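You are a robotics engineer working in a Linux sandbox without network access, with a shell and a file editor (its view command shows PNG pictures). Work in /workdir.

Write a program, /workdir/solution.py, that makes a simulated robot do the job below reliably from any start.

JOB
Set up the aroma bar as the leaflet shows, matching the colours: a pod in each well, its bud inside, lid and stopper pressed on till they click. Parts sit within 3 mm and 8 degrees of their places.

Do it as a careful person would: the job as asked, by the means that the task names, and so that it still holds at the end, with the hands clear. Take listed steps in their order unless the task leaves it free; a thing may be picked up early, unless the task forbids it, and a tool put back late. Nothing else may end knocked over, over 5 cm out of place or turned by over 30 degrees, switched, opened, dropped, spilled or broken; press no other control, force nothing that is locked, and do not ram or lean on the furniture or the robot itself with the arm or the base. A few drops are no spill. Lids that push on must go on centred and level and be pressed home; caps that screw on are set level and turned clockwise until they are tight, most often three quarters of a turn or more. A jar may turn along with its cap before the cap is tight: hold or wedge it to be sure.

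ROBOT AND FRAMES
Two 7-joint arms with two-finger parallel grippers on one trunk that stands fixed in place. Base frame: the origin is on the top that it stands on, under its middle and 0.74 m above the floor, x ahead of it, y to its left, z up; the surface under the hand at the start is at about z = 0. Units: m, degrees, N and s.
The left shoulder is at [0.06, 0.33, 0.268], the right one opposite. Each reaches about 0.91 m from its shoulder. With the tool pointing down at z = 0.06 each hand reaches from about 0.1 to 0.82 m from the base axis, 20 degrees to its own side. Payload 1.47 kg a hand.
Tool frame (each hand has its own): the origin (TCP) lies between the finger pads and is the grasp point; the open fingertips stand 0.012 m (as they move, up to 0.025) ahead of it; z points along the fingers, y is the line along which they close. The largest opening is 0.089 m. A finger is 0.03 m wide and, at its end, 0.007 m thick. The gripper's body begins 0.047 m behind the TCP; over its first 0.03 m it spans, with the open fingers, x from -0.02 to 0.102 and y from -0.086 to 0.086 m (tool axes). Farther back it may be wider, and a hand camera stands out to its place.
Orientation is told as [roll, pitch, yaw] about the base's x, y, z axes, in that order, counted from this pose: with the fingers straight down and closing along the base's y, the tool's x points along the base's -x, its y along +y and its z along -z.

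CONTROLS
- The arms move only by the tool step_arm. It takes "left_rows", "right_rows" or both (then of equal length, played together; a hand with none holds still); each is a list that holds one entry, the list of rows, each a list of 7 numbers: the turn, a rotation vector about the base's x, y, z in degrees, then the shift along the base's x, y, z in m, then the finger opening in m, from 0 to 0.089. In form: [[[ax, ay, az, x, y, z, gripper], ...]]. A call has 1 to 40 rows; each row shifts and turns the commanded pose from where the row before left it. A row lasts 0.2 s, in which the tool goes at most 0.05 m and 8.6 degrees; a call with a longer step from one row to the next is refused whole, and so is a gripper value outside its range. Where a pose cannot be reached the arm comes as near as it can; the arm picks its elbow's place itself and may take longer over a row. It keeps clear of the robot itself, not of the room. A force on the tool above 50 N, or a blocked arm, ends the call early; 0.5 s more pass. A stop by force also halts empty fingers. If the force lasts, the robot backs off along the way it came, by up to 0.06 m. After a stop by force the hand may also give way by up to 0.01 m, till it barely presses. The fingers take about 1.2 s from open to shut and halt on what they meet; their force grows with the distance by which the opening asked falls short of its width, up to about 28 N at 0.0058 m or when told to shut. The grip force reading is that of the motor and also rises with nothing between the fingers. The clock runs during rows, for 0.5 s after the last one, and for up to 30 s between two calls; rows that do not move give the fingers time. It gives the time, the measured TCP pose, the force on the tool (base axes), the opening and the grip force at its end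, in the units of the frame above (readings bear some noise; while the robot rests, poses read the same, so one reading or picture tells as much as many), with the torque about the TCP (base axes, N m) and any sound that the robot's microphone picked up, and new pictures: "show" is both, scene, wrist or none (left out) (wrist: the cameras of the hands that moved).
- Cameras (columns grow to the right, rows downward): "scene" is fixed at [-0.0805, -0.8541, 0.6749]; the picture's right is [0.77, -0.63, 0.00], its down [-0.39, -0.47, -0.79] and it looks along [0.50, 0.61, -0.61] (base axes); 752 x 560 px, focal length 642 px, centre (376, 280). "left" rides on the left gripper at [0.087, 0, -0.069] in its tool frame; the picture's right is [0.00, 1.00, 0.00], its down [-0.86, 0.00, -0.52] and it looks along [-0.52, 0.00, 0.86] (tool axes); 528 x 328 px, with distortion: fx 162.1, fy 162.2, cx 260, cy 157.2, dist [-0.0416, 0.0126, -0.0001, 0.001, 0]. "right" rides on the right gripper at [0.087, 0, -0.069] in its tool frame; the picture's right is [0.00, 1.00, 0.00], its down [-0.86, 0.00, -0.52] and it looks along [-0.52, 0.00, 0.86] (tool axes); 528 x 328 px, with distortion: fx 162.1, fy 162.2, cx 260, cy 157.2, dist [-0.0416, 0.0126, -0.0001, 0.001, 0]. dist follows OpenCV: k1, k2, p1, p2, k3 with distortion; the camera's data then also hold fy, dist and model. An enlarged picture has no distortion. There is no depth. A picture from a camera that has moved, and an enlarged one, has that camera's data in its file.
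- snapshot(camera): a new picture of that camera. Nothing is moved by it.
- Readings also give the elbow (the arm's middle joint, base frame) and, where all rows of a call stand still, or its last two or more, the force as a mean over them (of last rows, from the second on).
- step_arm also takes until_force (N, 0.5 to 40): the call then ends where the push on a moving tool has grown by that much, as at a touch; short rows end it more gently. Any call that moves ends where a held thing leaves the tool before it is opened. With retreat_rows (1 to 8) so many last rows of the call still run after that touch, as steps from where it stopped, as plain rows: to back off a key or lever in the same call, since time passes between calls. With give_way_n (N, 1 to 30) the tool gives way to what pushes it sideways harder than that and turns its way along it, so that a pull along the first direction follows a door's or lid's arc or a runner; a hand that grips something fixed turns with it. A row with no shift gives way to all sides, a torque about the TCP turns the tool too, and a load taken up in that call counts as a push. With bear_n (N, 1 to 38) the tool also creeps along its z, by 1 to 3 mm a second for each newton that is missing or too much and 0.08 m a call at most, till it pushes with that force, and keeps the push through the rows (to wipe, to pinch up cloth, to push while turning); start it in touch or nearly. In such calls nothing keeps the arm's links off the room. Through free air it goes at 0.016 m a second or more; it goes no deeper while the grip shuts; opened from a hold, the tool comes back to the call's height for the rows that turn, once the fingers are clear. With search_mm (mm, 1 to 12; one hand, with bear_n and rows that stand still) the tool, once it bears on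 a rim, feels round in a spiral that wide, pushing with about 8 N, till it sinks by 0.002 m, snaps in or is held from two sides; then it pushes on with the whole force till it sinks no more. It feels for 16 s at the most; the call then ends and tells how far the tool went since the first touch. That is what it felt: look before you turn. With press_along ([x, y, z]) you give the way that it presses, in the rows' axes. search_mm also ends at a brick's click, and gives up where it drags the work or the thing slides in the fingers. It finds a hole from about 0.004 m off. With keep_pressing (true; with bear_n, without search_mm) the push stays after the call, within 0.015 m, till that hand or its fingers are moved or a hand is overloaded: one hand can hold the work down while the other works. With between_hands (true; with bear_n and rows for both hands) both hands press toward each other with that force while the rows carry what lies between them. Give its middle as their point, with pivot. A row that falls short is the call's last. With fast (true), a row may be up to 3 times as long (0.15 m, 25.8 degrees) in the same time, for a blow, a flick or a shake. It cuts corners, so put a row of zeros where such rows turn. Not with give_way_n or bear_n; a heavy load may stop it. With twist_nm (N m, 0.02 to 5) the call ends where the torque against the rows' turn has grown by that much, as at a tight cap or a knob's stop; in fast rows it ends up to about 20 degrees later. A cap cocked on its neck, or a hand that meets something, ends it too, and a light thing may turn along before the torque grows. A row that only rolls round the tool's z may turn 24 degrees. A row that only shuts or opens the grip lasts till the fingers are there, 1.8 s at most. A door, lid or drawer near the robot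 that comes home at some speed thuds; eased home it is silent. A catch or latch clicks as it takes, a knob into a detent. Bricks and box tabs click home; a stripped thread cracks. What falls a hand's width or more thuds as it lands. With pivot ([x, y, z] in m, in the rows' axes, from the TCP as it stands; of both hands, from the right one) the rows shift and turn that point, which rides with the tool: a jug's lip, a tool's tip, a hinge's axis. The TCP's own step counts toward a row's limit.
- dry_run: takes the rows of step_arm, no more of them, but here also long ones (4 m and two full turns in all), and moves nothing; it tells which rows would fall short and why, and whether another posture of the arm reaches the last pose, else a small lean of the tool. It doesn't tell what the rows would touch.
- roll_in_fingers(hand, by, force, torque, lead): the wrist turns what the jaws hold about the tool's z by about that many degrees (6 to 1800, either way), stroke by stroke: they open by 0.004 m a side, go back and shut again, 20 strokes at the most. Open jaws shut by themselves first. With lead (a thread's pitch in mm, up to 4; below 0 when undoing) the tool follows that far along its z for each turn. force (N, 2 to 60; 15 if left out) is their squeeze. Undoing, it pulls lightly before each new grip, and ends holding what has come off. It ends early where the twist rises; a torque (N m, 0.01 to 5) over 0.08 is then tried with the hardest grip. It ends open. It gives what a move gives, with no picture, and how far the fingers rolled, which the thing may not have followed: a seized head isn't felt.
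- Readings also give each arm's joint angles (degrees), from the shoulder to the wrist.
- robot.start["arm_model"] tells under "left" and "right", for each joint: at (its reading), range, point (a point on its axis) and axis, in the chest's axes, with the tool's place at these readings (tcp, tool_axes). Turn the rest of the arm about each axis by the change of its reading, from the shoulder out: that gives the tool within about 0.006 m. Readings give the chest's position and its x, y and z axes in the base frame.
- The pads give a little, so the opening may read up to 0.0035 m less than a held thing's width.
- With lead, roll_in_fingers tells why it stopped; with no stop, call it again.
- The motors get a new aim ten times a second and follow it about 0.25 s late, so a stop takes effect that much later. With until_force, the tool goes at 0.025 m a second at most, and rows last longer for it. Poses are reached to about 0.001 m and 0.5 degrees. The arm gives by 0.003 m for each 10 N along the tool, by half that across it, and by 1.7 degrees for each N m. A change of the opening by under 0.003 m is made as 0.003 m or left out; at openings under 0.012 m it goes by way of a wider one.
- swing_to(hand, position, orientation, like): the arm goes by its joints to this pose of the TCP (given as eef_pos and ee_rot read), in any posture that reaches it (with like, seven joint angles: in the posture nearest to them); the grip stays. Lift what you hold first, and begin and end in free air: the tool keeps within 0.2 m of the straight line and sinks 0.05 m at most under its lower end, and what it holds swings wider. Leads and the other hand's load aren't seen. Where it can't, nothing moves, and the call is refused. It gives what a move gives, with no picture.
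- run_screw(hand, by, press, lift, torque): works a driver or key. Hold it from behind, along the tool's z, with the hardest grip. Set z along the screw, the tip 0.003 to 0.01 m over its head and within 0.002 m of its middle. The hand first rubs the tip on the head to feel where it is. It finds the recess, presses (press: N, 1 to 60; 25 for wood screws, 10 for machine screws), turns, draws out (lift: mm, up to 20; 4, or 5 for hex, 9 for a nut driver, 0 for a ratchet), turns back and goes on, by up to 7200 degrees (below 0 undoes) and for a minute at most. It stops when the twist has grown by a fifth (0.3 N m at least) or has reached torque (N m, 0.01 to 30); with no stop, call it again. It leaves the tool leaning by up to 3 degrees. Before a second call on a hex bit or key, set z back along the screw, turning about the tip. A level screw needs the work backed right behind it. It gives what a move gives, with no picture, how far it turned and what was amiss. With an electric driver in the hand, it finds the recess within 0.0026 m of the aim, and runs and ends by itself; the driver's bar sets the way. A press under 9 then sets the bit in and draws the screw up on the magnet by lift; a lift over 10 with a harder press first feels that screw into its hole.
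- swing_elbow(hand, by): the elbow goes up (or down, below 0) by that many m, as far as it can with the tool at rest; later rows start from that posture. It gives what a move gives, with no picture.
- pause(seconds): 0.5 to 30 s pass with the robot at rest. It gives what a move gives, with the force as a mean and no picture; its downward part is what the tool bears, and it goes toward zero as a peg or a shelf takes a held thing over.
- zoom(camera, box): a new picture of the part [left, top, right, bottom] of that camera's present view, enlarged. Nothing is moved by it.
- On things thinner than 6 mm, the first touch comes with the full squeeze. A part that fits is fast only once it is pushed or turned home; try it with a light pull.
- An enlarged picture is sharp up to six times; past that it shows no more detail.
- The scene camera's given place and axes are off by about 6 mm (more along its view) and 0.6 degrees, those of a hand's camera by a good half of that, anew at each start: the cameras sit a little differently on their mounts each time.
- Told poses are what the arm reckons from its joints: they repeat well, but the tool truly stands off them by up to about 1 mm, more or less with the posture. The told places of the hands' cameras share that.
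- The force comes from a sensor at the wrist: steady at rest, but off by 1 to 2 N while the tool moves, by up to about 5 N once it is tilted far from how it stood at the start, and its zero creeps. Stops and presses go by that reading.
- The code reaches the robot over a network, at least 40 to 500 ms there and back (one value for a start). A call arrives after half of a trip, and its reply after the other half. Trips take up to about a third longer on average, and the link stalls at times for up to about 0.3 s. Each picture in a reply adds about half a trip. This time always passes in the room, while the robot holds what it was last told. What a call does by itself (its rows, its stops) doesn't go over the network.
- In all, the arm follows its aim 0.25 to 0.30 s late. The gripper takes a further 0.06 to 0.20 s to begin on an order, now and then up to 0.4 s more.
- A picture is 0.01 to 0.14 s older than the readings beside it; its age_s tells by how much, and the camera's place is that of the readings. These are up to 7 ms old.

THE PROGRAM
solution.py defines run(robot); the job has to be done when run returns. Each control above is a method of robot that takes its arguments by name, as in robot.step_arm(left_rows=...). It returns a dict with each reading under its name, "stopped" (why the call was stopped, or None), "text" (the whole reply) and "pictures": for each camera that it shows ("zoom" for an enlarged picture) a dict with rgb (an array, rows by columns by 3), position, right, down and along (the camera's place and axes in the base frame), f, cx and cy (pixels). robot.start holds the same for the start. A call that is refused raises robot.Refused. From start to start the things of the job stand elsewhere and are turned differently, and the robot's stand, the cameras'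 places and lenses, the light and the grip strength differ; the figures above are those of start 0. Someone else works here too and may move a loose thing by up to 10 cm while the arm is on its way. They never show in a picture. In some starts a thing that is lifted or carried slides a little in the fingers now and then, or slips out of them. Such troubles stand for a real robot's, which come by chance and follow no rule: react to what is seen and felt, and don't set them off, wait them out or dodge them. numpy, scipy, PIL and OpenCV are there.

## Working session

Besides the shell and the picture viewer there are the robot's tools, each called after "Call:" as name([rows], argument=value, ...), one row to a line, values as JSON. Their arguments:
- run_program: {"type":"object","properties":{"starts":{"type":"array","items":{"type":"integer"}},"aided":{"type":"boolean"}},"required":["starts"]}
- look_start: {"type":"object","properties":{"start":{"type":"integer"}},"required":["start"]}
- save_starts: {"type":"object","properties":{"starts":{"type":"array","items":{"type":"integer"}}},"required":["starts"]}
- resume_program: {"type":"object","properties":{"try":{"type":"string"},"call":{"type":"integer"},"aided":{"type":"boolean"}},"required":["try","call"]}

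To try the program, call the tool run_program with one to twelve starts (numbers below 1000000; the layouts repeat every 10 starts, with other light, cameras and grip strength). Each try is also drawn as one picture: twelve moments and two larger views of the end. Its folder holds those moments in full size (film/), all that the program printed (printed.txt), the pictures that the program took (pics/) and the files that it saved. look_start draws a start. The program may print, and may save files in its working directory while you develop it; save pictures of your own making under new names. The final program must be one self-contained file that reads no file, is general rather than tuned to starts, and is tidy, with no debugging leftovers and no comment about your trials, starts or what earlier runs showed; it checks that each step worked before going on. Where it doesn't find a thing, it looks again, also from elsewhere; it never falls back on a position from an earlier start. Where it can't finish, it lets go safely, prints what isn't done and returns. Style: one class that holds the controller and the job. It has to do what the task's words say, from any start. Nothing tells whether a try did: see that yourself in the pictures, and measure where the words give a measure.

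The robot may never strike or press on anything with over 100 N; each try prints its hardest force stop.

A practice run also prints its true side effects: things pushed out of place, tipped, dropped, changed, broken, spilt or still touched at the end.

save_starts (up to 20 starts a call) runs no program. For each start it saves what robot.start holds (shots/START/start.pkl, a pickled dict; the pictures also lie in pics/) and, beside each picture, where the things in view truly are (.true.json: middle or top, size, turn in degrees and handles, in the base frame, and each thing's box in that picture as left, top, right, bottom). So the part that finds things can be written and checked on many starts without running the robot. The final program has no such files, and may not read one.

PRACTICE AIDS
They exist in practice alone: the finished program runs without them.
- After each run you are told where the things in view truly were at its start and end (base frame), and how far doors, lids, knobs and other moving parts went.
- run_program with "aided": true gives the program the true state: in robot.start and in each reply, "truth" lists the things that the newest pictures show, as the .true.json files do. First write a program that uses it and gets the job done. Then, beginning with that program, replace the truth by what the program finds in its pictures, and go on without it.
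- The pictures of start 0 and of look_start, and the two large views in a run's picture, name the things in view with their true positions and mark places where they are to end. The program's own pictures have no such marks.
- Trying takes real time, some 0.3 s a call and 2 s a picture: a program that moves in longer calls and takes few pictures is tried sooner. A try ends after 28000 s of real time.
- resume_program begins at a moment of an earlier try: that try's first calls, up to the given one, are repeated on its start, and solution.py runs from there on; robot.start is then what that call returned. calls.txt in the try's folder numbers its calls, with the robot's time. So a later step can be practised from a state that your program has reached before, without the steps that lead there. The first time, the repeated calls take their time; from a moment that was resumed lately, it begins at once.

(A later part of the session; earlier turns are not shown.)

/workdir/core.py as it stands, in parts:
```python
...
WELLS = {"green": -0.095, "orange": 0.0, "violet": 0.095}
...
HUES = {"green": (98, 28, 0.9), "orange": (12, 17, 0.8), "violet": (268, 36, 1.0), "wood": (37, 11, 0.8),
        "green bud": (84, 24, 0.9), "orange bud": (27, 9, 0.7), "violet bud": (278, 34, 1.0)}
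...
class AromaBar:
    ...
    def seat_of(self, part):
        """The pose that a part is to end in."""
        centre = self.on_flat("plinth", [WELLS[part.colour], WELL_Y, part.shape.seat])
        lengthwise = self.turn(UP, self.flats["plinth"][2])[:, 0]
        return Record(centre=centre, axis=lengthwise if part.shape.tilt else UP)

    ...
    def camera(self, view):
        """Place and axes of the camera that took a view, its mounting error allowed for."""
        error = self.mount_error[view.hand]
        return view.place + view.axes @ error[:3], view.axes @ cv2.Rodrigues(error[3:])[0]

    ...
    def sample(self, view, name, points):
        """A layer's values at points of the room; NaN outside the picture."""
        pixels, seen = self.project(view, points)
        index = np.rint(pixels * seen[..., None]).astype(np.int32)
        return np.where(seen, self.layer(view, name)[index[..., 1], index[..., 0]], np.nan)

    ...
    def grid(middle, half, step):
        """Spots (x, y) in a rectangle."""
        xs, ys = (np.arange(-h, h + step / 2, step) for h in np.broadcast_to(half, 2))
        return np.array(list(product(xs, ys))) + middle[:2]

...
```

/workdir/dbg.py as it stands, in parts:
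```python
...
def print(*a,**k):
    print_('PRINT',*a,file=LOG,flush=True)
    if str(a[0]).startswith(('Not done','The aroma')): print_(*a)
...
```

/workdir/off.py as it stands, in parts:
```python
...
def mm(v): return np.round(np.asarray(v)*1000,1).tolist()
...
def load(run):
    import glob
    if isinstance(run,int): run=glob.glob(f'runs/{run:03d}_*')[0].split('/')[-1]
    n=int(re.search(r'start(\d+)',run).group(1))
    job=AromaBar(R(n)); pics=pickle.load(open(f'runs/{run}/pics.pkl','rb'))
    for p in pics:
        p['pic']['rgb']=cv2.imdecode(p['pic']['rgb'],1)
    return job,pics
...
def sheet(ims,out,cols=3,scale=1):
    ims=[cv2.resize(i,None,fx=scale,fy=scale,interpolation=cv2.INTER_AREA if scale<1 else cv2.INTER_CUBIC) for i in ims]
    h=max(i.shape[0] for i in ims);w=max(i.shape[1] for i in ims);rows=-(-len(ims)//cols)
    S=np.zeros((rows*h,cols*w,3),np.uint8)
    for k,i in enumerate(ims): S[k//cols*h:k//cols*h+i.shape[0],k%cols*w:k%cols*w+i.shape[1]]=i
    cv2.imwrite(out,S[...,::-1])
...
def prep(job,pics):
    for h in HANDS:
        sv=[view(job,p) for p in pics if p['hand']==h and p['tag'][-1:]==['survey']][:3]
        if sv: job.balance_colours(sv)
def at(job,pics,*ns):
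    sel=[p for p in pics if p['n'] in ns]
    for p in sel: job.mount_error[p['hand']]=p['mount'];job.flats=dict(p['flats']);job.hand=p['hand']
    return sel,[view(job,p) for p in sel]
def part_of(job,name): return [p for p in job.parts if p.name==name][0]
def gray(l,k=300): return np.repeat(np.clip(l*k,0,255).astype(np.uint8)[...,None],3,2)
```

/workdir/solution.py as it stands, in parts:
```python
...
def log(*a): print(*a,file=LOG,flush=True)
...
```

```bash
cd /workdir && cat dbg.py off.py ed.py; cat t5.py; ls runs
```

```text
import time, pickle
TRUE={'pod':'aroma pod','bud':'sample bud','lid':'pod lid','stopper':'pod stopper','plinth':'aroma plinth','dish':'sample dish','block':'stopper block','leaflet':'leaflet'}
LOG=open('log.txt','w')
def log(*a): print(*a,file=LOG,flush=True)
print_=print
def print(*a,**k):
    print_('PRINT',*a,file=LOG,flush=True)
    if str(a[0]).startswith(('Not done','The aroma')): print_(*a)
def mm(v): return np.round(np.asarray(v)*1000,1).tolist()
class Spy:
    def __init__(s,r): s._r=r;s.start=r.start;s.Refused=r.Refused;s.truth=r.start.get('truth') or [];s.n=0;s.t=0;s.pics=[]
    def __getattr__(s,name):
        def f(**k):
            try: r=getattr(s._r,name)(**k)
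            except s._r.Refused as x:
                log('REFUSED',name,k,x);raise
            s.n+=1;s.t=r.get('clock',s.t)
            if r.get('truth'): s.truth=r['truth']
            if r.get('heard'): log(f'  [{s.n}] heard',r['heard'],[r[h+'_wrist_force'] for h in HANDS])
            if r['stopped'] and 'as was asked' not in r['stopped']: log(f'  [{s.n}] STOP',r['stopped'][:100],[(r[h+'_eef_pos'],r[h+'_width'],r[h+'_grip_force']) for h in HANDS])
            if 'out of reach' in r['text']: log(f'  [{s.n}] SHORT',[l for l in r['text'].split('\n') if 'out of reach' in l])
            if name=='zoom':
                p=dict(r['pictures']['zoom']);p['rgb']=cv2.imencode('.png',p['rgb'])[1]
                s.pics.append(dict(n=s.n,hand=k['camera'],pic=p,truth=r.get('truth'),tag=list(s.tags),mount=s.job.mount_error[k['camera']].copy(),flats=dict(s.job.flats),tool=s.job.tool_pose(k['camera']),held=s.job.held and (s.job.held.centre,s.job.held.axis)))
            return r
        return f
def tag(fn):
    def g(s,*a,**k):
        s.robot.tags.append(fn.__name__+(':'+a[0].name if a and hasattr(a[0],'name') else ''))
        try: return fn(s,*a,**k)
        finally: s.robot.tags.pop()
    return g
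class Dbg(AromaBar):
    def tr(s,kind,c):
        t=[x for x in s.robot.truth if x['name']==TRUE[kind]]
        return min(t,key=lambda x:np.linalg.norm(np.array(x['centre'])[:2]-c[:2])) if t else None
    def cmp(s,part,p):
        if not p: return 'None'
        t=s.tr(part.kind,p.centre)
        return f"{mm(p.centre)} tilt {s.tilt_of(p.axis):.0f} hd {s.heading_of(p.axis):.0f} sc {getattr(p,'score',0):.2f}"+(f" | err {mm(p.centre-t['centre'])} true tilt {t['tilt']} yaw {t['yaw']}" if t else '')
    def L(s,*a): log(f'[{s.robot.n} {s.robot.t:.0f}s]',*a)
    @tag
    def survey(s,*a,**k):
        t=time.process_time();super().survey(*a,**k);s.L('survey cpu %.1f'%(time.process_time()-t),{k:np.round(v,3).tolist() for k,v in s.flats.items()},np.round(s.clutter,2).tolist())
        for p in s.parts:
            if not p.placed: log('    sv',p.name,s.cmp(p,p.pose))
    @tag
    def calibrate(s):
        if s.hand in s.calibrated: return
        super().calibrate();m=s.mount_error[s.hand];s.L('calib',s.hand,mm(m[:3]),np.degrees(m[3:]).round(2))
    def fit_plinth(s,*a,**k):
        p,sh=super().fit_plinth(*a,**k);t=s.tr('plinth',p);s.L('  plinth',mm(p[:2]),round(p[2],2),sh.round(2),t and (t['centre'],t['yaw']));return p,sh
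    @tag
    def track_plinth(s,*a,**k): return super().track_plinth(*a,**k)
    @tag
    def locate(s,p,*a,**k):
        r=super().locate(p,*a,**k);s.L('locate',p.name,s.cmp(p,p.pose));return r
    def find_part(s,p,v,*a,**k):
        r=super().find_part(p,v,*a,**k)
        if len(v)<5 and (not r or r.score<0.6 or len(v)<2): s.L('  find',p.name,len(v),s.cmp(p,r))
        return r
    @tag
    def take(s,p,m):
        s.L('  take',m.hand,'cost %.1f'%m.cost,'tilt %.0f -> %.0f'%(s.tilt_of(-m.poses[0][1][:,2]),s.tilt_of(-m.grip.frame[:,2])),'spot',mm(m.grip.centre),'goal',mm(m.goal),m.joints.round().tolist())
        super().take(p,m);s.L('  held',mm(s.held.centre),s.inhand(),'cmd',s.opening[s.hand],s.reading('width'),s.reading('grip_force'))
    def inhand(s):
        tcp,fr=s.tool_pose(s.hand);t=s.tr(s.held.part.kind,tcp)
        return t and ('true',mm(fr.T@(t['centre']-tcp)),t['tilt'])
    @tag
    def has_slid(s):
        c=s.held.centre;r=super().has_slid();q=getattr(s.held,'seen',s.held)
        s.L('  grip','SLID' if r else '',s.held.part.name,'was',mm(c),'seen',mm(q.centre),q.axis.round(2),round(getattr(q,'score',0),2),s.inhand(),s.reading('width'),s.reading('grip_force'))
        return r
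    @tag
    def last_look(s,*a): return super().last_look(*a)
    def match(s,*a,**k):
        s.lastmatch=super().match(*a,**k);return s.lastmatch
    def lower(s,t,*a,**k):
        super().lower(t,*a,**k);s.L('  lower',mm(s.reading('eef_pos')-t))
    def push(s,*a,**k):
        z=s.reading('eef_pos');r=super().push(*a,**k);s.L('  push',a[0],mm(s.reading('eef_pos')-z),'z',s.reading('eef_pos')[2],s.clicked);return r
    def is_seated(s,p,*a,**k):
        r=super().is_seated(p,*a,**k);q=s.lastmatch;c=s.seat_of(p).centre
        if p.kind=='bud':
            t=s.tr('bud',c);s.L('  seated',p.name,bool(r),getattr(p,'rough',''),t and (mm(t['centre']-c),t['tilt'],t['foot_top_z']))
        else: s.L('  seated',p.name,bool(r),mm(q.centre-c),s.cmp(p,q))
        return r
    def empty_hand(s):
        s.nbad=getattr(s,'nbad',0)+1
        if s.nbad>s.maxbad or s.robot.n>1500: raise SystemError('too many troubles')
        super().empty_hand()
    maxbad=5
    @tag
    def install(s,p):
        t=time.process_time();r=super().install(p);s.L('INSTALLED' if p.placed else 'FAILED',p.name,'cpu %.1f'%(time.process_time()-t));return r
def run(robot):
    spy=Spy(robot);spy.tags=[];job=spy.job=JOB(spy)
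    try: job.run()
    except Exception as x:
        import traceback;log(traceback.format_exc());print_('ABORT',repr(x)[:100])
    finally:
        pickle.dump(spy.pics,open('pics.pkl','wb'))
JOB=Dbg
import pickle, sys, re, numpy as np, cv2, importlib, time
import core
from core import *
TRUE={'pod':'aroma pod','bud':'sample bud','lid':'pod lid','stopper':'pod stopper','plinth':'aroma plinth','dish':'sample dish','block':'stopper block','leaflet':'leaflet'}
def mm(v): return np.round(np.asarray(v)*1000,1).tolist()
class R:
    class Refused(Exception): pass
    def __init__(s,n): s.start=pickle.load(open(f'shots/{n%10 if n>59 else n}/start.pkl','rb'))
def load(run):
    import glob
    if isinstance(run,int): run=glob.glob(f'runs/{run:03d}_*')[0].split('/')[-1]
    n=int(re.search(r'start(\d+)',run).group(1))
    job=AromaBar(R(n)); pics=pickle.load(open(f'runs/{run}/pics.pkl','rb'))
    for p in pics:
        p['pic']['rgb']=cv2.imdecode(p['pic']['rgb'],1)
    return job,pics
def view(job,p): return job.view_of(p['hand'],p['pic'])
def truths(pics):
    d={}
    for p in pics:
        for t in p['truth'] or []: d[(t['name'],tuple(t['centre']))]=t
    return list(d.values())
def near(tr,kind,c):
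    t=[x for x in tr if x['name']==TRUE[kind]]
    return min(t,key=lambda x:np.linalg.norm(np.array(x['centre'])[:2]-c[:2])) if t else None
def sheet(ims,out,cols=3,scale=1):
    ims=[cv2.resize(i,None,fx=scale,fy=scale,interpolation=cv2.INTER_AREA if scale<1 else cv2.INTER_CUBIC) for i in ims]
    h=max(i.shape[0] for i in ims);w=max(i.shape[1] for i in ims);rows=-(-len(ims)//cols)
    S=np.zeros((rows*h,cols*w,3),np.uint8)
    for k,i in enumerate(ims): S[k//cols*h:k//cols*h+i.shape[0],k%cols*w:k%cols*w+i.shape[1]]=i
    cv2.imwrite(out,S[...,::-1])
def draw(job,v,im,part,pose,col=(255,255,0)):
    for _,px in job.paint(v,part,pose.centre,job.frame_of(pose.axis)).outlines:
        cv2.polylines(im,[np.rint(px*8).astype(np.int32)],True,col,1,cv2.LINE_AA,3)
def label(im,t):
    cv2.putText(im,t,(3,16),0,0.55,(0,0,0),3);cv2.putText(im,t,(3,16),0,0.55,(255,255,0),1);return im
if __name__=='__main__':
    job,pics=load(int(sys.argv[1]))
    if len(sys.argv)==2:
        for k,p in enumerate(pics): print(p['n'],p['hand'],p['tag'],end='; ')
    else:
        a,b=int(sys.argv[2]),int(sys.argv[3])
        sel=[p for p in pics if a<=p['n']<=b and (len(sys.argv)<7 or sys.argv[6] in str(p['tag']))]
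        sheet([label(p['pic']['rgb'].copy(),f"{p['n']} {p['tag'][-1:]}") for p in sel],'v/o.png',int(sys.argv[4]),float(sys.argv[5]))
def prep(job,pics):
    for h in HANDS:
        sv=[view(job,p) for p in pics if p['hand']==h and p['tag'][-1:]==['survey']][:3]
        if sv: job.balance_colours(sv)
def at(job,pics,*ns):
    sel=[p for p in pics if p['n'] in ns]
    for p in sel: job.mount_error[p['hand']]=p['mount'];job.flats=dict(p['flats']);job.hand=p['hand']
    return sel,[view(job,p) for p in sel]
def part_of(job,name): return [p for p in job.parts if p.name==name][0]
def gray(l,k=300): return np.repeat(np.clip(l*k,0,255).astype(np.uint8)[...,None],3,2)
import re
def get(): return open('core.py').read()
def put(s): open('core.py','w').write(s)
def span(s,name):
    m=re.search(r'(    @staticmethod\n)?    def %s\('%name,s); assert m,name
    e=re.search(r'\n\n(    def |    @|    # -----|\ndef )',s[m.end():])
    return m.start(),m.end()+e.start()+1
def method(name,text):
    s=get();a,b=span(s,name)
    put(s[:a]+text.strip('\n')+'\n'+s[b:] if text.strip() else s[:a]+s[b+1:])
def after(name,text):
    s=get();a,b=span(s,name);put(s[:b]+'\n'+text.strip('\n')+'\n'+s[b:])
def rep(a,b,n=1):
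    s=get();assert s.count(a)==n,(s.count(a),a);put(s.replace(a,b))
from off import *
ims=[]
for run in ('017_start9','017_start0'):
    job,pics=load(run);prep(job,pics)
    for col in WELLS:
        part=part_of(job,col+' bud');L=[p for p in pics if p['tag'][-1]=='locate:'+part.name][-2:]
        sel,vs=at(job,pics,*[p['n'] for p in L])
        for v,p in zip(vs,sel):
            h,s,val=cv2.split(cv2.cvtColor(cv2.GaussianBlur(v.rgb*job.gains[v.hand],(0,0),1.5),cv2.COLOR_RGB2HSV))
            d=((h-HUES[col][0]+180)%360-180)*(-1 if col=='green' else 1)
            hm=cv2.applyColorMap(np.clip(d*5+100,0,255).astype(np.uint8),cv2.COLORMAP_JET)[...,::-1]*(s>0.3)[...,None]
            lv=np.log(val+0.03);bp=np.abs(lv-cv2.GaussianBlur(lv,(0,0),4));tex=cv2.medianBlur(np.clip(bp*3000,0,255).astype(np.uint8),21)
            for im in (p['pic']['rgb'],hm.astype(np.uint8),gray(tex*(s>0.3),2.0)): ims.append(im[20:310,120:410])
sheet(ims,'v/o.png',12,0.45)
002_start8
003_start8
004_start8
005_start5
006_start9
007_start9
008_start9
009_start9
010_start9
011_start8
014_start9
015_start0
015_start1
015_start15
015_start2
015_start34
015_start43
015_start48
015_start6
015_start7
016_start9
017_start0
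017_start1
017_start48
017_start9
```

View /workdir/start0/pics/000_scene.png

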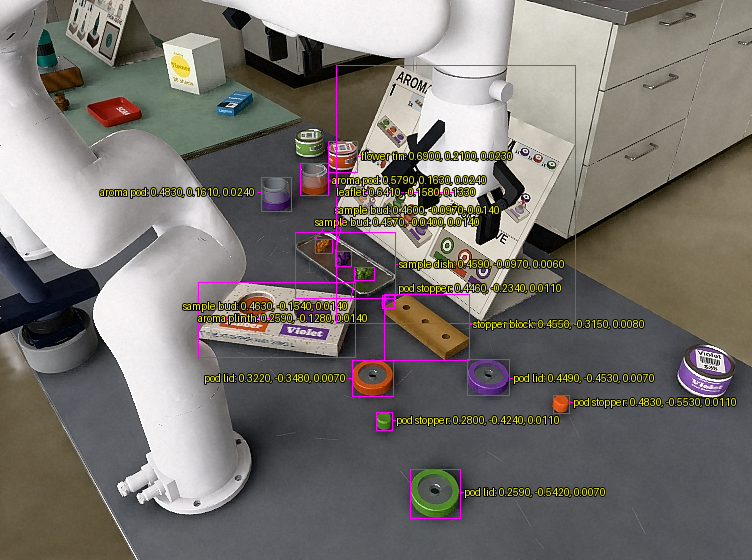

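```bash
cd /workdir && export OMP_NUM_THREADS=1 OPENBLAS_NUM_THREADS=1 && python3 t5.py && grep -n "bud" runs/017_start9/log.txt | cut -c1-260 | head -60
```

```text
7:    sv green bud [439.0, -96.9, 10.0] tilt 90 hd 23 sc 0.78 | err [-4.0, -0.9, -4.0] true tilt 0 yaw 26.0
8:    sv orange bud [374.8, -3.5, 10.0] tilt 90 hd 32 sc 0.78 | err [-0.2, 0.5, -4.0] true tilt 0 yaw 38.0
9:    sv violet bud [407.7, -50.8, 10.0] tilt 90 hd 46 sc 0.77 | err [-1.3, -0.8, -4.0] true tilt 0 yaw 50.0
49:[147 191s] locate green bud [441.6, -96.0, 14.0] tilt 90 hd 24 sc 0.79 | err [-1.4, -0.0, -0.0] true tilt 0 yaw 26.0
53:[159 209s]   grip  green bud was [-0.6, 0.0, 18.9] seen [-1.0, -0.4, 19.5] [1.   0.   0.09] 0.74 ('true', [0.8, -0.4, 19.6], 0) 0.02 2.2
55:[169 220s]   seated green bud True 0.3875 ([3.7, -1.9, 1.0], 120, [0.029, 0.059])
56:[169 220s] locate green bud [276.2, -154.0, 43.0] tilt 90 hd -35 sc 0.00 | err [-3.8, 2.0, -1.0] true tilt 120 yaw -35.0
57:[169 220s] INSTALLED green bud cpu 1.3
58:[173 224s] locate orange bud [374.9, -4.4, 14.0] tilt 90 hd 34 sc 0.80 | err [-0.1, -0.4, 0.0] true tilt 0 yaw 38.0
62:[184 241s]   grip  orange bud was [-0.4, 0.0, 19.0] seen [-0.7, 0.8, 19.8] [1.   0.   0.04] 0.7 ('true', [-0.3, 0.1, 19.4], 0) 0.0188 3.1
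64:[194 252s]   seated orange bud True 0.32 ([3.3, 0.4, 1.0], 61, [0.029, 0.059])
65:[194 252s] locate orange bud [355.1, -207.4, 43.0] tilt 90 hd -35 sc 0.00 | err [-2.9, -0.4, -1.0] true tilt 61 yaw -34.0
66:[194 252s] INSTALLED orange bud cpu 1.3
67:[198 256s] locate violet bud [408.5, -50.7, 14.0] tilt 90 hd 48 sc 0.81 | err [-0.5, -0.7, -0.0] true tilt 0 yaw 50.0
71:[212 277s]   grip  violet bud was [-0.3, -0.0, 18.4] seen [-1.1, 0.0, 19.7] [1.   0.   0.01] 0.76 ('true', [0.7, 0.2, 18.4], 0) 0.0196 3.8
73:[222 287s]   seated violet bud True 0.2975 ([-5.6, -3.9, 1.0], 60, [0.029, 0.059])
74:[222 287s] locate violet bud [432.6, -261.3, 43.0] tilt 90 hd -34 sc 0.00 | err [5.6, 3.7, -1.0] true tilt 60 yaw -62.0
75:[222 287s] INSTALLED violet bud cpu 1.2
```

View /workdir/v/o.png

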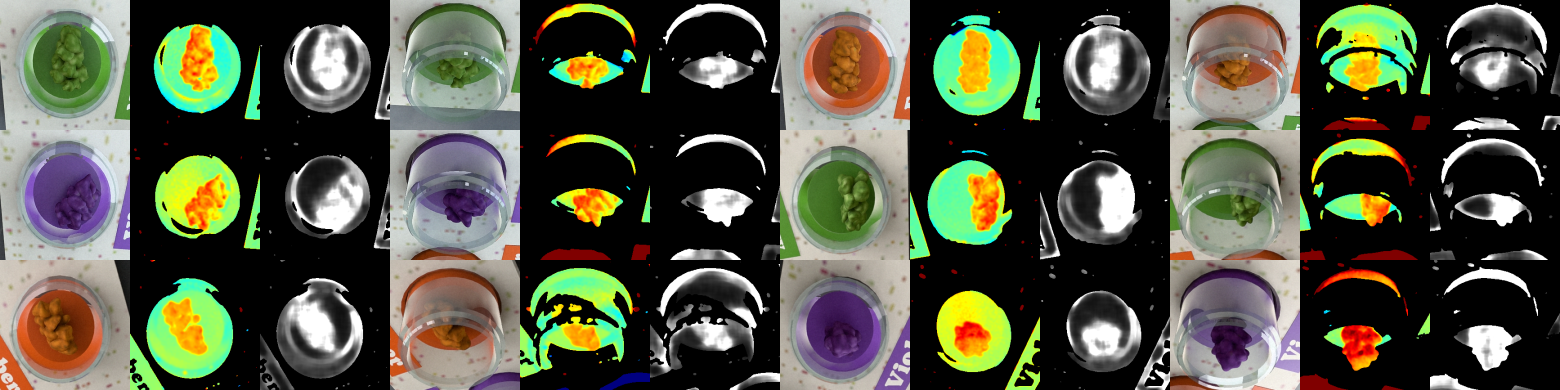

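```bash
cd /workdir && grep -n "bud" runs/017_start0/log.txt | cut -c1-260 | head -40; cat runs/017_start0/printed.txt | head; ls runs/017_start0
```

```text
7:    sv green bud [461.2, -156.2, 10.0] tilt 90 hd 168 sc 0.81 | err [-1.8, -2.2, -4.0] true tilt 0 yaw -7.0
8:    sv orange bud [455.7, -41.1, 10.0] tilt 90 hd 180 sc 0.78 | err [-1.3, -1.1, -4.0] true tilt 0 yaw 5.0
9:    sv violet bud [458.2, -99.9, 10.0] tilt 90 hd 12 sc 0.79 | err [-1.8, -2.9, -4.0] true tilt 0 yaw 17.0
53:[151 219s] locate green bud [461.3, -153.5, 14.0] tilt 90 hd -8 sc 0.72 | err [-1.7, 0.5, 0.0] true tilt 0 yaw -7.0
57:[163 240s]   grip  green bud was [0.0, -0.0, 18.9] seen [-0.2, 0.4, 21.1] [-0.96  0.01  0.29] 0.75 ('true', [-1.6, -0.1, 19.4], 0) 0.02 1.7
59:[173 252s]   seated green bud True 0.3625 ([7.0, 4.1, 1.0], 0, [0.034, 0.054])
60:[173 252s] locate green bud [207.8, -47.0, 43.0] tilt 90 hd -50 sc 0.00 | err [-7.2, -4.0, -1.0] true tilt 0 yaw -59.0
61:[173 252s] INSTALLED green bud cpu 1.4
62:[177 258s] locate orange bud [456.1, -39.9, 14.0] tilt 90 hd 1 sc 0.71 | err [-0.9, 0.1, 0.0] true tilt 0 yaw 5.0
66:[187 276s]   grip  orange bud was [0.3, 0.0, 18.7] seen [-0.2, 0.1, 20.9] [-1.    0.    0.02] 0.68 ('true', [0.1, -0.5, 18.8], 0) 0.02 1.8
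68:[197 288s]   seated orange bud True 0.3425 ([-2.3, 1.8, 1.0], 120, [0.029, 0.059])
69:[197 288s] locate orange bud [268.4, -119.8, 43.0] tilt 90 hd -50 sc 0.00 | err [2.4, -1.8, -1.0] true tilt 120 yaw -48.0
70:[197 288s] INSTALLED orange bud cpu 1.5
71:[201 293s] locate violet bud [458.1, -97.0, 14.0] tilt 90 hd 18 sc 0.79 | err [-1.9, -0.0, 0.0] true tilt 0 yaw 17.0
75:[215 316s]   grip SLID violet bud was [-0.1, 0.0, 18.5] seen [-0.8, -0.4, 26.2] [ 0.94  0.01 -0.35] 0.58 ('true', [1.4, -0.4, 18.5], 0) 0.0181 7.1
77:[219 319s]   grip  violet bud was [-0.8, -0.0, 26.2] seen [-1.1, -0.7, 26.5] [ 0.91 -0.   -0.41] 0.63 ('true', [1.2, 0.4, 19.2], 21) 0.0181 7.6
79:[229 331s]   seated violet bud True 0.2975 ([-1.0, 0.3, 9.0], 90, [0.034, 0.07])
80:[229 331s] locate violet bud [329.1, -192.8, 43.0] tilt 90 hd -50 sc 0.00 | err [1.1, -0.8, -9.0] true tilt 90 yaw -36.0
81:[229 331s] INSTALLED violet bud cpu 1.4
Not done: violet stopper.
calls.txt
film
film.png
log.txt
pics
pics.pkl
printed.txt
solution.py
```

```bash
cd /workdir && export OMP_NUM_THREADS=1 OPENBLAS_NUM_THREADS=1 && cat > t6.py <<'E'
from off import *
ims=[]
def feat(job,part,v):
    h,s,val=cv2.split(cv2.cvtColor(cv2.GaussianBlur(v.rgb*job.gains[v.hand],(0,0),1.5),cv2.COLOR_RGB2HSV))
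    sign=np.sign(HUES[part.layer][0]-HUES[part.colour][0])
    v.layers['hue']=((h-HUES[part.colour][0]+180)%360-180)*sign
    v.layers['sat']=s
    g=job.grid(np.zeros(2),0.021,0.001);n=int(round(len(g)**.5));ins=np.linalg.norm(g,axis=1)<0.0205
    P=np.c_[g,np.zeros(len(g))]+job.seat_of(part).centre
    hue=job.sample(v,'hue',P);ok=ins&(job.sample(v,'sat',P)>0.3)
    det=job.sample(v,'detail',P)
    lo,hi=np.percentile(hue[ok],(25,90))
    m=ok&(hue>(lo+hi)/2)
    k,lab,st,_=cv2.connectedComponentsWithStats(m.reshape(n,n).astype(np.uint8))
    m=(lab==1+st[1:,4].argmax()).ravel()
    ev=4*np.sqrt(np.linalg.eigvalsh(np.cov(g[m].T)))
    ims.append(np.dstack([m.reshape(n,n)*255,ok.reshape(n,n)*100,np.clip((hue-lo)*10,0,255).reshape(n,n)]).astype(np.uint8))
    return f"ok {ok.sum()/ins.sum():.2f} lo {lo:.1f} d {hi-lo:.1f} area {m.sum()} size {mm(ev)} at {mm(g[m].mean(0))} rough {np.mean(det[m]>0.1):.2f} {np.median(det[m]):.3f} rest {np.median(det[ok&~m]):.3f}"
for run in ('016_start9','017_start9','017_start0','017_start48','017_start1'):
    job,pics=load(run);prep(job,pics)
    for kind in ('pod','bud'):
      for col in WELLS:
        part=part_of(job,col+' bud');L=[p for p in pics if p['tag'][-1]=='locate:'+col+' '+kind][-2:]
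        if len(L)<2 or f'INSTALLED {col} {kind}' not in open(f'runs/{run}/log.txt').read(): continue
        sel,vs=at(job,pics,*[p['n'] for p in L])
        print(run,col,kind,feat(job,part,vs[0]))
sheet(ims,'v/o.png',9,3)
E
python3 t6.py
```

```text
Traceback (most recent call last):
  File "/workdir/t6.py", line 26, in <module>
    print(run,col,kind,feat(job,part,vs[0]))
                       ~~~~^^^^^^^^^^^^^^^^
  File "/workdir/t6.py", line 12, in feat
    lo,hi=np.percentile(hue[ok],(25,90))
          ~~~~~~~~~~~~~^^^^^^^^^^^^^^^^^
IndexError: index -1 is out of bounds for axis 0 with size 0
```

```bash
cd /workdir && export OMP_NUM_THREADS=1 OPENBLAS_NUM_THREADS=1 && sed -i "s/for run in ('016_start9',/for run in (/" t6.py && python3 t6.py
```

```text
017_start9 green pod ok 1.00 lo 3.0 d 1.1 area 399 size [21.9, 33.3] at [7.4, -7.5] rough 0.10 0.023 rest 0.020
017_start9 orange pod ok 1.00 lo 3.8 d 1.9 area 447 size [17.1, 39.3] at [3.3, -10.9] rough 0.03 0.016 rest 0.015
017_start9 violet pod ok 1.00 lo 6.7 d 1.0 area 396 size [22.3, 42.0] at [2.5, 7.8] rough 0.01 0.018 rest 0.019
017_start9 green bud ok 1.00 lo 3.6 d 14.9 area 559 size [21.4, 34.9] at [1.9, -1.8] rough 0.53 0.104 rest 0.033
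017_start9 orange bud ok 1.00 lo 3.4 d 12.7 area 576 size [19.9, 38.3] at [2.1, 0.2] rough 0.41 0.088 rest 0.025
017_start9 violet bud ok 0.97 lo 9.1 d 10.3 area 406 size [19.3, 32.8] at [-5.1, -1.9] rough 0.50 0.100 rest 0.033
017_start0 green pod ok 1.00 lo 4.0 d 1.2 area 494 size [24.5, 45.7] at [7.3, -2.0] rough 0.03 0.020 rest 0.020
017_start0 orange pod ok 1.00 lo 6.1 d 1.1 area 586 size [21.5, 44.5] at [7.1, -4.1] rough 0.01 0.015 rest 0.015
017_start0 violet pod ok 1.00 lo 8.4 d 0.8 area 414 size [22.5, 43.3] at [6.9, 1.5] rough 0.01 0.018 rest 0.018
017_start0 green bud ok 1.00 lo 4.2 d 15.5 area 506 size [18.9, 36.1] at [7.0, 4.7] rough 0.69 0.132 rest 0.025
017_start0 orange bud ok 1.00 lo 6.8 d 9.8 area 525 size [19.1, 37.6] at [-2.8, 1.9] rough 0.53 0.104 rest 0.026
017_start0 violet bud ok 1.00 lo 9.6 d 11.7 area 352 size [20.3, 23.1] at [-2.3, 1.8] rough 0.43 0.095 rest 0.029
017_start1 green pod ok 0.92 lo 5.6 d 2.0 area 453 size [15.5, 42.1] at [4.6, -4.0] rough 0.00 0.015 rest 0.018
017_start1 orange pod ok 1.00 lo 8.0 d 0.7 area 506 size [21.2, 38.4] at [7.8, 4.1] rough 0.00 0.010 rest 0.010
017_start1 violet pod ok 0.99 lo 7.7 d 0.8 area 240 size [14.2, 29.3] at [12.0, 7.1] rough 0.01 0.014 rest 0.013/workdir/t6.py:17: RuntimeWarning: invalid value encountered in cast
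  ims.append(np.dstack([m.reshape(n,n)*255,ok.reshape(n,n)*100,np.clip((hue-lo)*10,0,255).reshape(n,n)]).astype(np.uint8))
```

```bash
cd /workdir && export OMP_NUM_THREADS=1 OPENBLAS_NUM_THREADS=1 && cat > t7.py <<'E'
from off import *
ims=[]
def feat(job,part,vs):
    for v in vs:
        h,s,val=cv2.split(cv2.cvtColor(cv2.GaussianBlur(v.rgb*job.gains[v.hand],(0,0),1.5),cv2.COLOR_RGB2HSV))
        sign=np.sign(HUES[part.layer][0]-HUES[part.colour][0])
        v.layers['hue']=((h-HUES[part.colour][0]+180)%360-180)*sign
        l=np.log(val+0.05);v.layers['grain']=l-cv2.GaussianBlur(l,(0,0),6)
    g=job.grid(np.zeros(2),0.021,0.0005);n=int(round(len(g)**.5));ins=np.linalg.norm(g,axis=1)<0.0205
    P=np.c_[g,np.zeros(len(g))]+job.seat_of(part).centre
    hue=job.sample(vs[0],'hue',P)
    lo,hi=np.percentile(hue[ins],(25,90))
    m=(ins&(hue>(lo+hi)/2)).reshape(n,n)
    cam=job.camera(vs[0])[0]
    ray=(cam-P);ray/=ray[:,2:]
    H=np.arange(0,0.034,0.001);C=[]
    a=job.sample(vs[0],'grain',P).reshape(n,n).astype(np.float32)*m
    bl=lambda x:cv2.GaussianBlur(x,(0,0),7)
    for z in H:
        b=job.sample(vs[1],'grain',P+ray*z).reshape(n,n).astype(np.float32)*m
        C.append(bl(a*b)/np.sqrt(bl(a*a)*bl(b*b)+1e-10))
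    C=np.array(C);z=H[C.argmax(0)]+P[0,2];c=C.max(0);ok=m&(c>0.55)
    ims.append(cv2.applyColorMap(np.clip((z-0.04)*7000,0,255).astype(np.uint8),cv2.COLORMAP_JET)[...,::-1]*ok[...,None]);ims.append(gray(c*m,255))
    return f"d {hi-lo:.1f} ok {ok.sum()/m.sum():.2f} {mm(np.percentile(z[ok],(25,50,75,90))) if ok.any() else ''}"
for run in ('017_start9','017_start0'):
    job,pics=load(run);prep(job,pics)
    for kind in ('bud',):
      for col in WELLS:
        part=part_of(job,col+' bud');L=[p for p in pics if p['tag'][-1]=='locate:'+col+' '+kind][-2:]
        if len(L)<2 or f'INSTALLED {col} {kind}' not in open(f'runs/{run}/log.txt').read(): continue
        sel,vs=at(job,pics,*[p['n'] for p in L])
        print(run,col,kind,feat(job,part,vs))
sheet(ims,'v/o.png',6,2)
E
python3 t7.py
```

```text
017_start9 green bud d 14.9 ok 0.42 [49.0, 50.0, 51.0, 51.0]
017_start9 orange bud d 12.7 ok 0.51 [50.0, 50.0, 51.0, 51.0]
017_start9 violet bud d 10.6 ok 0.50 [51.0, 52.0, 53.0, 67.0]
017_start0 green bud d 15.4 ok 0.38 [55.0, 55.0, 56.0, 56.0]
017_start0 orange bud d 9.8 ok 0.44 [49.0, 50.0, 50.0, 51.0]
017_start0 violet bud d 11.8 ok 0.21 [50.0, 58.0, 67.0, 67.0]
```

View /workdir/v/o.png

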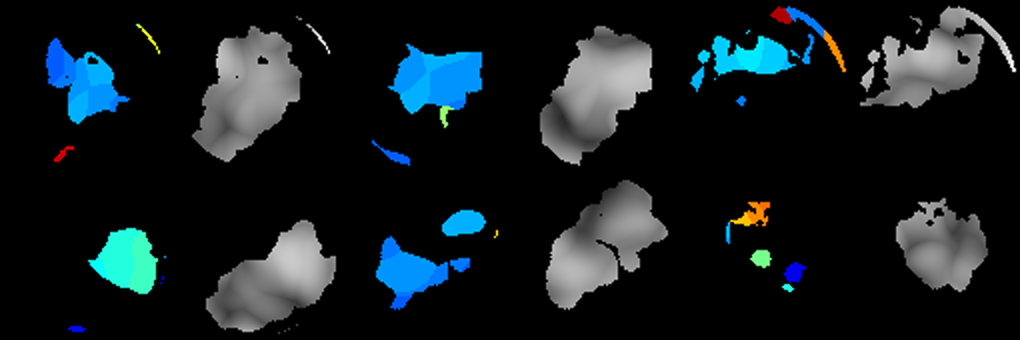

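```bash
cd /workdir && cp core.py core_v2.py && cut -c1-230 runs/017_start48/log.txt | sed -n 1,60p; grep -n "REFUSED\|PRINT" runs/017_start1/log.txt | cut -c1-420
```

```text
[48 78s]   plinth [253.4, -114.2] -54.25 [0.96 0.95 0.91 0.92] ([0.253, -0.114, 0.014], -54.0)
[48 78s] calib right [2.0, -2.2, -3.4] [-0.12 -0.17  0.02]
[48 78s] survey cpu 18.2 {'plinth': [0.253, -0.114, -54.249], 'leaflet': [0.469, -0.011, -42.8], 'block': [0.474, -0.111, 134.4], 'dish': [0.277, 0.079, 133.4]} [[0.19, 0.49], [0.27, 0.43], [0.86, -0.19]]
    sv green pod [89.9, 40.5, 24.0] tilt 0 hd -92 sc 0.67 | err [-2.1, 1.5, -0.0] true tilt 0 yaw -36.0
    sv orange pod [327.9, 279.0, 24.0] tilt 0 hd -6 sc 0.73 | err [-3.1, 2.0, 0.0] true tilt 0 yaw 97.0
    sv violet pod [99.8, 202.1, 24.0] tilt 0 hd -22 sc 0.71 | err [2.8, 3.1, -0.0] true tilt 0 yaw 148.0
    sv green bud [314.5, 35.1, 10.0] tilt 90 hd 33 sc 0.74 | err [-2.5, 0.1, -4.0] true tilt 0 yaw 33.0
    sv orange bud [238.7, 119.5, 10.0] tilt 90 hd 43 sc 0.66 | err [-0.3, 1.5, -4.0] true tilt 0 yaw 45.0
    sv violet bud [279.1, 79.8, 10.0] tilt 90 hd 45 sc 0.65 | err [1.1, 2.8, -4.0] true tilt 0 yaw 57.0
    sv green lid [535.8, -396.4, 7.0] tilt 0 hd 77 sc 0.80 | err [-0.2, -0.4, 0.0] true tilt 0 yaw 159.0
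    sv orange lid [430.4, -252.9, 7.0] tilt 0 hd 131 sc 0.71 | err [0.4, -0.9, 0.0] true tilt 0 yaw -35.0
    sv violet lid [604.6, -284.2, 7.0] tilt 0 hd 39 sc 0.78 | err [0.6, -1.2, -0.0] true tilt 0 yaw 139.0
    sv green stopper [412.0, -7.5, 10.5] tilt 0 hd 93 sc 0.87 | err [3.0, 3.5, -0.5] true tilt 0 yaw 71.0
    sv orange stopper [497.8, -300.4, 10.5] tilt 0 hd -45 sc 0.84 | err [-0.2, -1.4, -0.5] true tilt 0 yaw -12.0
    sv violet stopper [328.5, -393.0, 10.5] tilt 0 hd 129 sc 0.82 | err [0.5, 0.0, -0.5] true tilt 0 yaw 162.0
[52 96s]   find green pod 2 None
[73 132s]   plinth [253.4, -113.8] -53.88 [0.96 0.95 0.94 0.95] ([0.253, -0.114, 0.014], -54.0)
[73 132s] calib left [0.5, -5.8, 1.5] [-0.11  0.38  0.08]
[80 146s]   find green pod 2 None
[120 206s] survey cpu 16.0 {'plinth': [0.254, -0.115, 306.05], 'leaflet': [0.469, -0.008, -42.85], 'block': [0.475, -0.114, 134.4], 'dish': [0.281, 0.077, 132.35]} [[0.09, 0.04], [0.19, 0.49], [0.27, 0.43], [0.31, 0.37]]
    sv green pod [197.0, -38.5, 52.0] tilt 0 hd -157 sc 0.33 | err [105.0, -77.5, 28.0] true tilt 0 yaw -36.0
    sv orange pod [331.8, 276.7, 24.0] tilt 0 hd -10 sc 0.72 | err [0.8, -0.3, 0.0] true tilt 0 yaw 97.0
    sv violet pod [99.0, 199.7, 24.0] tilt 0 hd -46 sc 0.71 | err [2.0, 0.7, -0.0] true tilt 0 yaw 148.0
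    sv green bud [315.2, 33.1, 14.0] tilt 90 hd 33 sc 0.74 | err [-1.8, -1.9, -0.0] true tilt 0 yaw 33.0
    sv orange bud [241.4, 118.5, 14.0] tilt 90 hd 39 sc 0.67 | err [2.4, 0.5, -0.0] true tilt 0 yaw 45.0
    sv violet bud [278.0, 75.8, 14.0] tilt 90 hd 52 sc 0.64 | err [0.0, -1.2, -0.0] true tilt 0 yaw 57.0
    sv green lid [535.5, -396.1, 7.0] tilt 0 hd 125 sc 0.80 | err [-0.5, -0.1, 0.0] true tilt 0 yaw 159.0
    sv orange lid [430.3, -252.8, 7.0] tilt 0 hd 150 sc 0.71 | err [0.3, -0.8, 0.0] true tilt 0 yaw -35.0
    sv violet lid [604.6, -284.2, 7.0] tilt 0 hd 41 sc 0.78 | err [0.6, -1.2, -0.0] true tilt 0 yaw 139.0
    sv green stopper [409.5, -11.5, 10.5] tilt 0 hd 89 sc 0.86 | err [0.5, -0.5, -0.5] true tilt 0 yaw 71.0
    sv orange stopper [497.8, -300.4, 10.5] tilt 0 hd -62 sc 0.83 | err [-0.2, -1.4, -0.5] true tilt 0 yaw -12.0
    sv violet stopper [328.4, -392.4, 10.5] tilt 0 hd 146 sc 0.82 | err [0.4, 0.6, -0.5] true tilt 0 yaw 162.0
[128 232s]   plinth [252.4, -114.7] -54.29 [0.94] ([0.253, -0.114, 0.014], -54.0)
[128 232s]   seated green pod False [0.2, 0.0, 2.9] [206.9, -30.5, 44.9] tilt 6 hd 112 sc 0.31 | err [114.9, -69.5, 20.9] true tilt 0 yaw -36.0
[128 232s]   find green pod 2 None
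PRINT The green pod: it was not found.
[133 236s]   plinth [252.4, -114.6] -54.3 [0.93] ([0.253, -0.114, 0.014], -54.0)
[133 236s]   seated green pod False [0.4, -0.2, 2.5] [207.1, -30.6, 44.5] tilt 6 hd 97 sc 0.33 | err [115.1, -69.6, 20.5] true tilt 0 yaw -36.0
[133 236s]   find green pod 2 None
[171 292s] survey cpu 16.0 {'plinth': [0.254, -0.115, 305.7], 'leaflet': [0.471, -0.009, -42.4], 'block': [0.474, -0.116, 135.1], 'dish': [0.282, 0.076, 132.35]} [[0.09, 0.04], [0.27, 0.43], [0.86, -0.19]]
    sv green pod [184.8, 484.6, 24.0] tilt 0 hd -94 sc 0.30 | err [-146.2, 207.6, 0.0] true tilt 0 yaw 97.0
    sv orange pod [331.6, 277.2, 24.0] tilt 0 hd -2 sc 0.72 | err [0.6, 0.2, 0.0] true tilt 0 yaw 97.0
    sv violet pod [99.0, 199.7, 24.0] tilt 0 hd -38 sc 0.71 | err [2.0, 0.7, -0.0] true tilt 0 yaw 148.0
    sv green bud [314.4, 32.6, 14.0] tilt 90 hd 33 sc 0.73 | err [-2.6, -2.4, -0.0] true tilt 0 yaw 33.0
    sv orange bud [241.5, 118.7, 14.0] tilt 90 hd 39 sc 0.67 | err [2.5, 0.7, -0.0] true tilt 0 yaw 45.0
    sv violet bud [279.0, 76.3, 14.0] tilt 90 hd 55 sc 0.63 | err [1.0, -0.7, -0.0] true tilt 0 yaw 57.0
    sv green lid [535.9, -396.1, 7.0] tilt 0 hd 78 sc 0.80 | err [-0.1, -0.1, 0.0] true tilt 0 yaw 159.0
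    sv orange lid [430.4, -253.0, 7.0] tilt 0 hd 128 sc 0.71 | err [0.4, -1.0, 0.0] true tilt 0 yaw -35.0
    sv violet lid [604.7, -284.2, 7.0] tilt 0 hd 43 sc 0.78 | err [0.7, -1.2, -0.0] true tilt 0 yaw 139.0
    sv green stopper [409.5, -11.6, 10.5] tilt 0 hd 92 sc 0.86 | err [0.5, -0.6, -0.5] true tilt 0 yaw 71.0
    sv orange stopper [498.0, -300.5, 10.5] tilt 0 hd -14 sc 0.84 | err [-0.0, -1.5, -0.5] true tilt 0 yaw -12.0
    sv violet stopper [328.6, -392.2, 10.5] tilt 0 hd 81 sc 0.82 | err [0.6, 0.8, -0.5] true tilt 0 yaw 162.0
[178 316s]   find green pod 2 None
PRINT The green pod: it was not found.
[182 320s]   find green pod 2 None
[221 372s] survey cpu 16.4 {'plinth': [0.254, -0.114, 306.15], 'leaflet': [0.471, -0.009, -42.45], 'block': [0.475, -0.114, 133.7], 'dish': [0.281, 0.075, 132.05]} [[0.19, 0.49], [0.27, 0.43], [0.31, 0.37]]
    sv green pod [91.2, 39.0, 24.0] tilt 0 hd -32 sc 0.66 | err [-0.8, -0.0, -0.0] true tilt 0 yaw -36.0
    sv orange pod [331.4, 277.7, 24.0] tilt 0 hd 10 sc 0.73 | err [0.4, 0.7, 0.0] true tilt 0 yaw 97.0
    sv violet pod [98.9, 199.8, 24.0] tilt 0 hd -12 sc 0.71 | err [1.9, 0.8, -0.0] true tilt 0 yaw 148.0
    sv green bud [314.7, 34.2, 14.0] tilt 90 hd 32 sc 0.74 | err [-2.3, -0.8, -0.0] true tilt 0 yaw 33.0
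54:REFUSED swing_to {'hand': 'right', 'position': [0.19126725365328429, 0.22926385797302315, 0.11239943261943904], 'orientation': [0.0, 0.0, 42.60870870540997], 'like': [76.79890410425304, 26.883910315265826, 0.0, 100.52453005790467, -0.002322812234279038, 52.58863102746605, -145.81598556847288]} it found no way there; nothing moved
55:PRINT The green bud: it found no way there; nothing moved.
61:REFUSED swing_to {'hand': 'right', 'position': [0.19147402138838426, 0.22945404866223046, 0.11300068749564142], 'orientation': [0.0, 0.0, -137.39129129459008], 'like': [76.78316272321922, 26.87619452687262, 0.0, 100.42865990360758, -0.0023245631492067515, 52.692214024013985, 34.16827794415386]} it found no way there; nothing moved
62:PRINT The green bud: it found no way there; nothing moved.
68:REFUSED swing_to {'hand': 'right', 'position': [0.19159638282133318, 0.22956660009707447, 0.11260116959789125], 'orientation': [0.0, 0.0, -137.39129129459005], 'like': [76.77385448018438, 26.933544097354172, 0.0, 100.41076444959937, -0.0023217556462807195, 52.65273799822005, 34.158969323949975]} it found no way there; nothing moved
69:PRINT The green bud: it found no way there; nothing moved.
85:REFUSED swing_to {'hand': 'right', 'position': [0.19023661350766943, 0.22866493707070817, 0.11299903889255149], 'orientation': [0.0, 0.0, 42.44999999999998], 'like': [76.885466277527, 26.688471356946582, 0.0, 100.72193345257381, -0.002330514337174277, 52.58674782117201, -145.57072001394477]} it found no way there; nothing moved
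86:PRINT The green bud: it found no way there; nothing moved.
92:REFUSED swing_to {'hand': 'right', 'position': [0.19020976983603827, 0.22927285350465834, 0.1124009692993116], 'orientation': [0.0, 0.0, -77.55], 'like': [76.90183597237156, 26.84231740466102, 0.0, 100.58922342730843, -0.0023241293364629064, 52.565549404238396, -25.5543947452593]} it found no way there; nothing moved
93:PRINT The green bud: it found no way there; nothing moved.
100:REFUSED swing_to {'hand': 'right', 'position': [0.1901496480976508, 0.22875450199863526, 0.11229981815742986], 'orientation': [0.0, 0.0, -2.5499999999999887], 'like': [76.89595522124372, 26.758019307710363, 0.0, 100.73901871317945, -0.002326543274638006, 52.50009107175569, -100.56024936759533]} it found no way there; nothing moved
101:PRINT The green bud: it found no way there; nothing moved.
```

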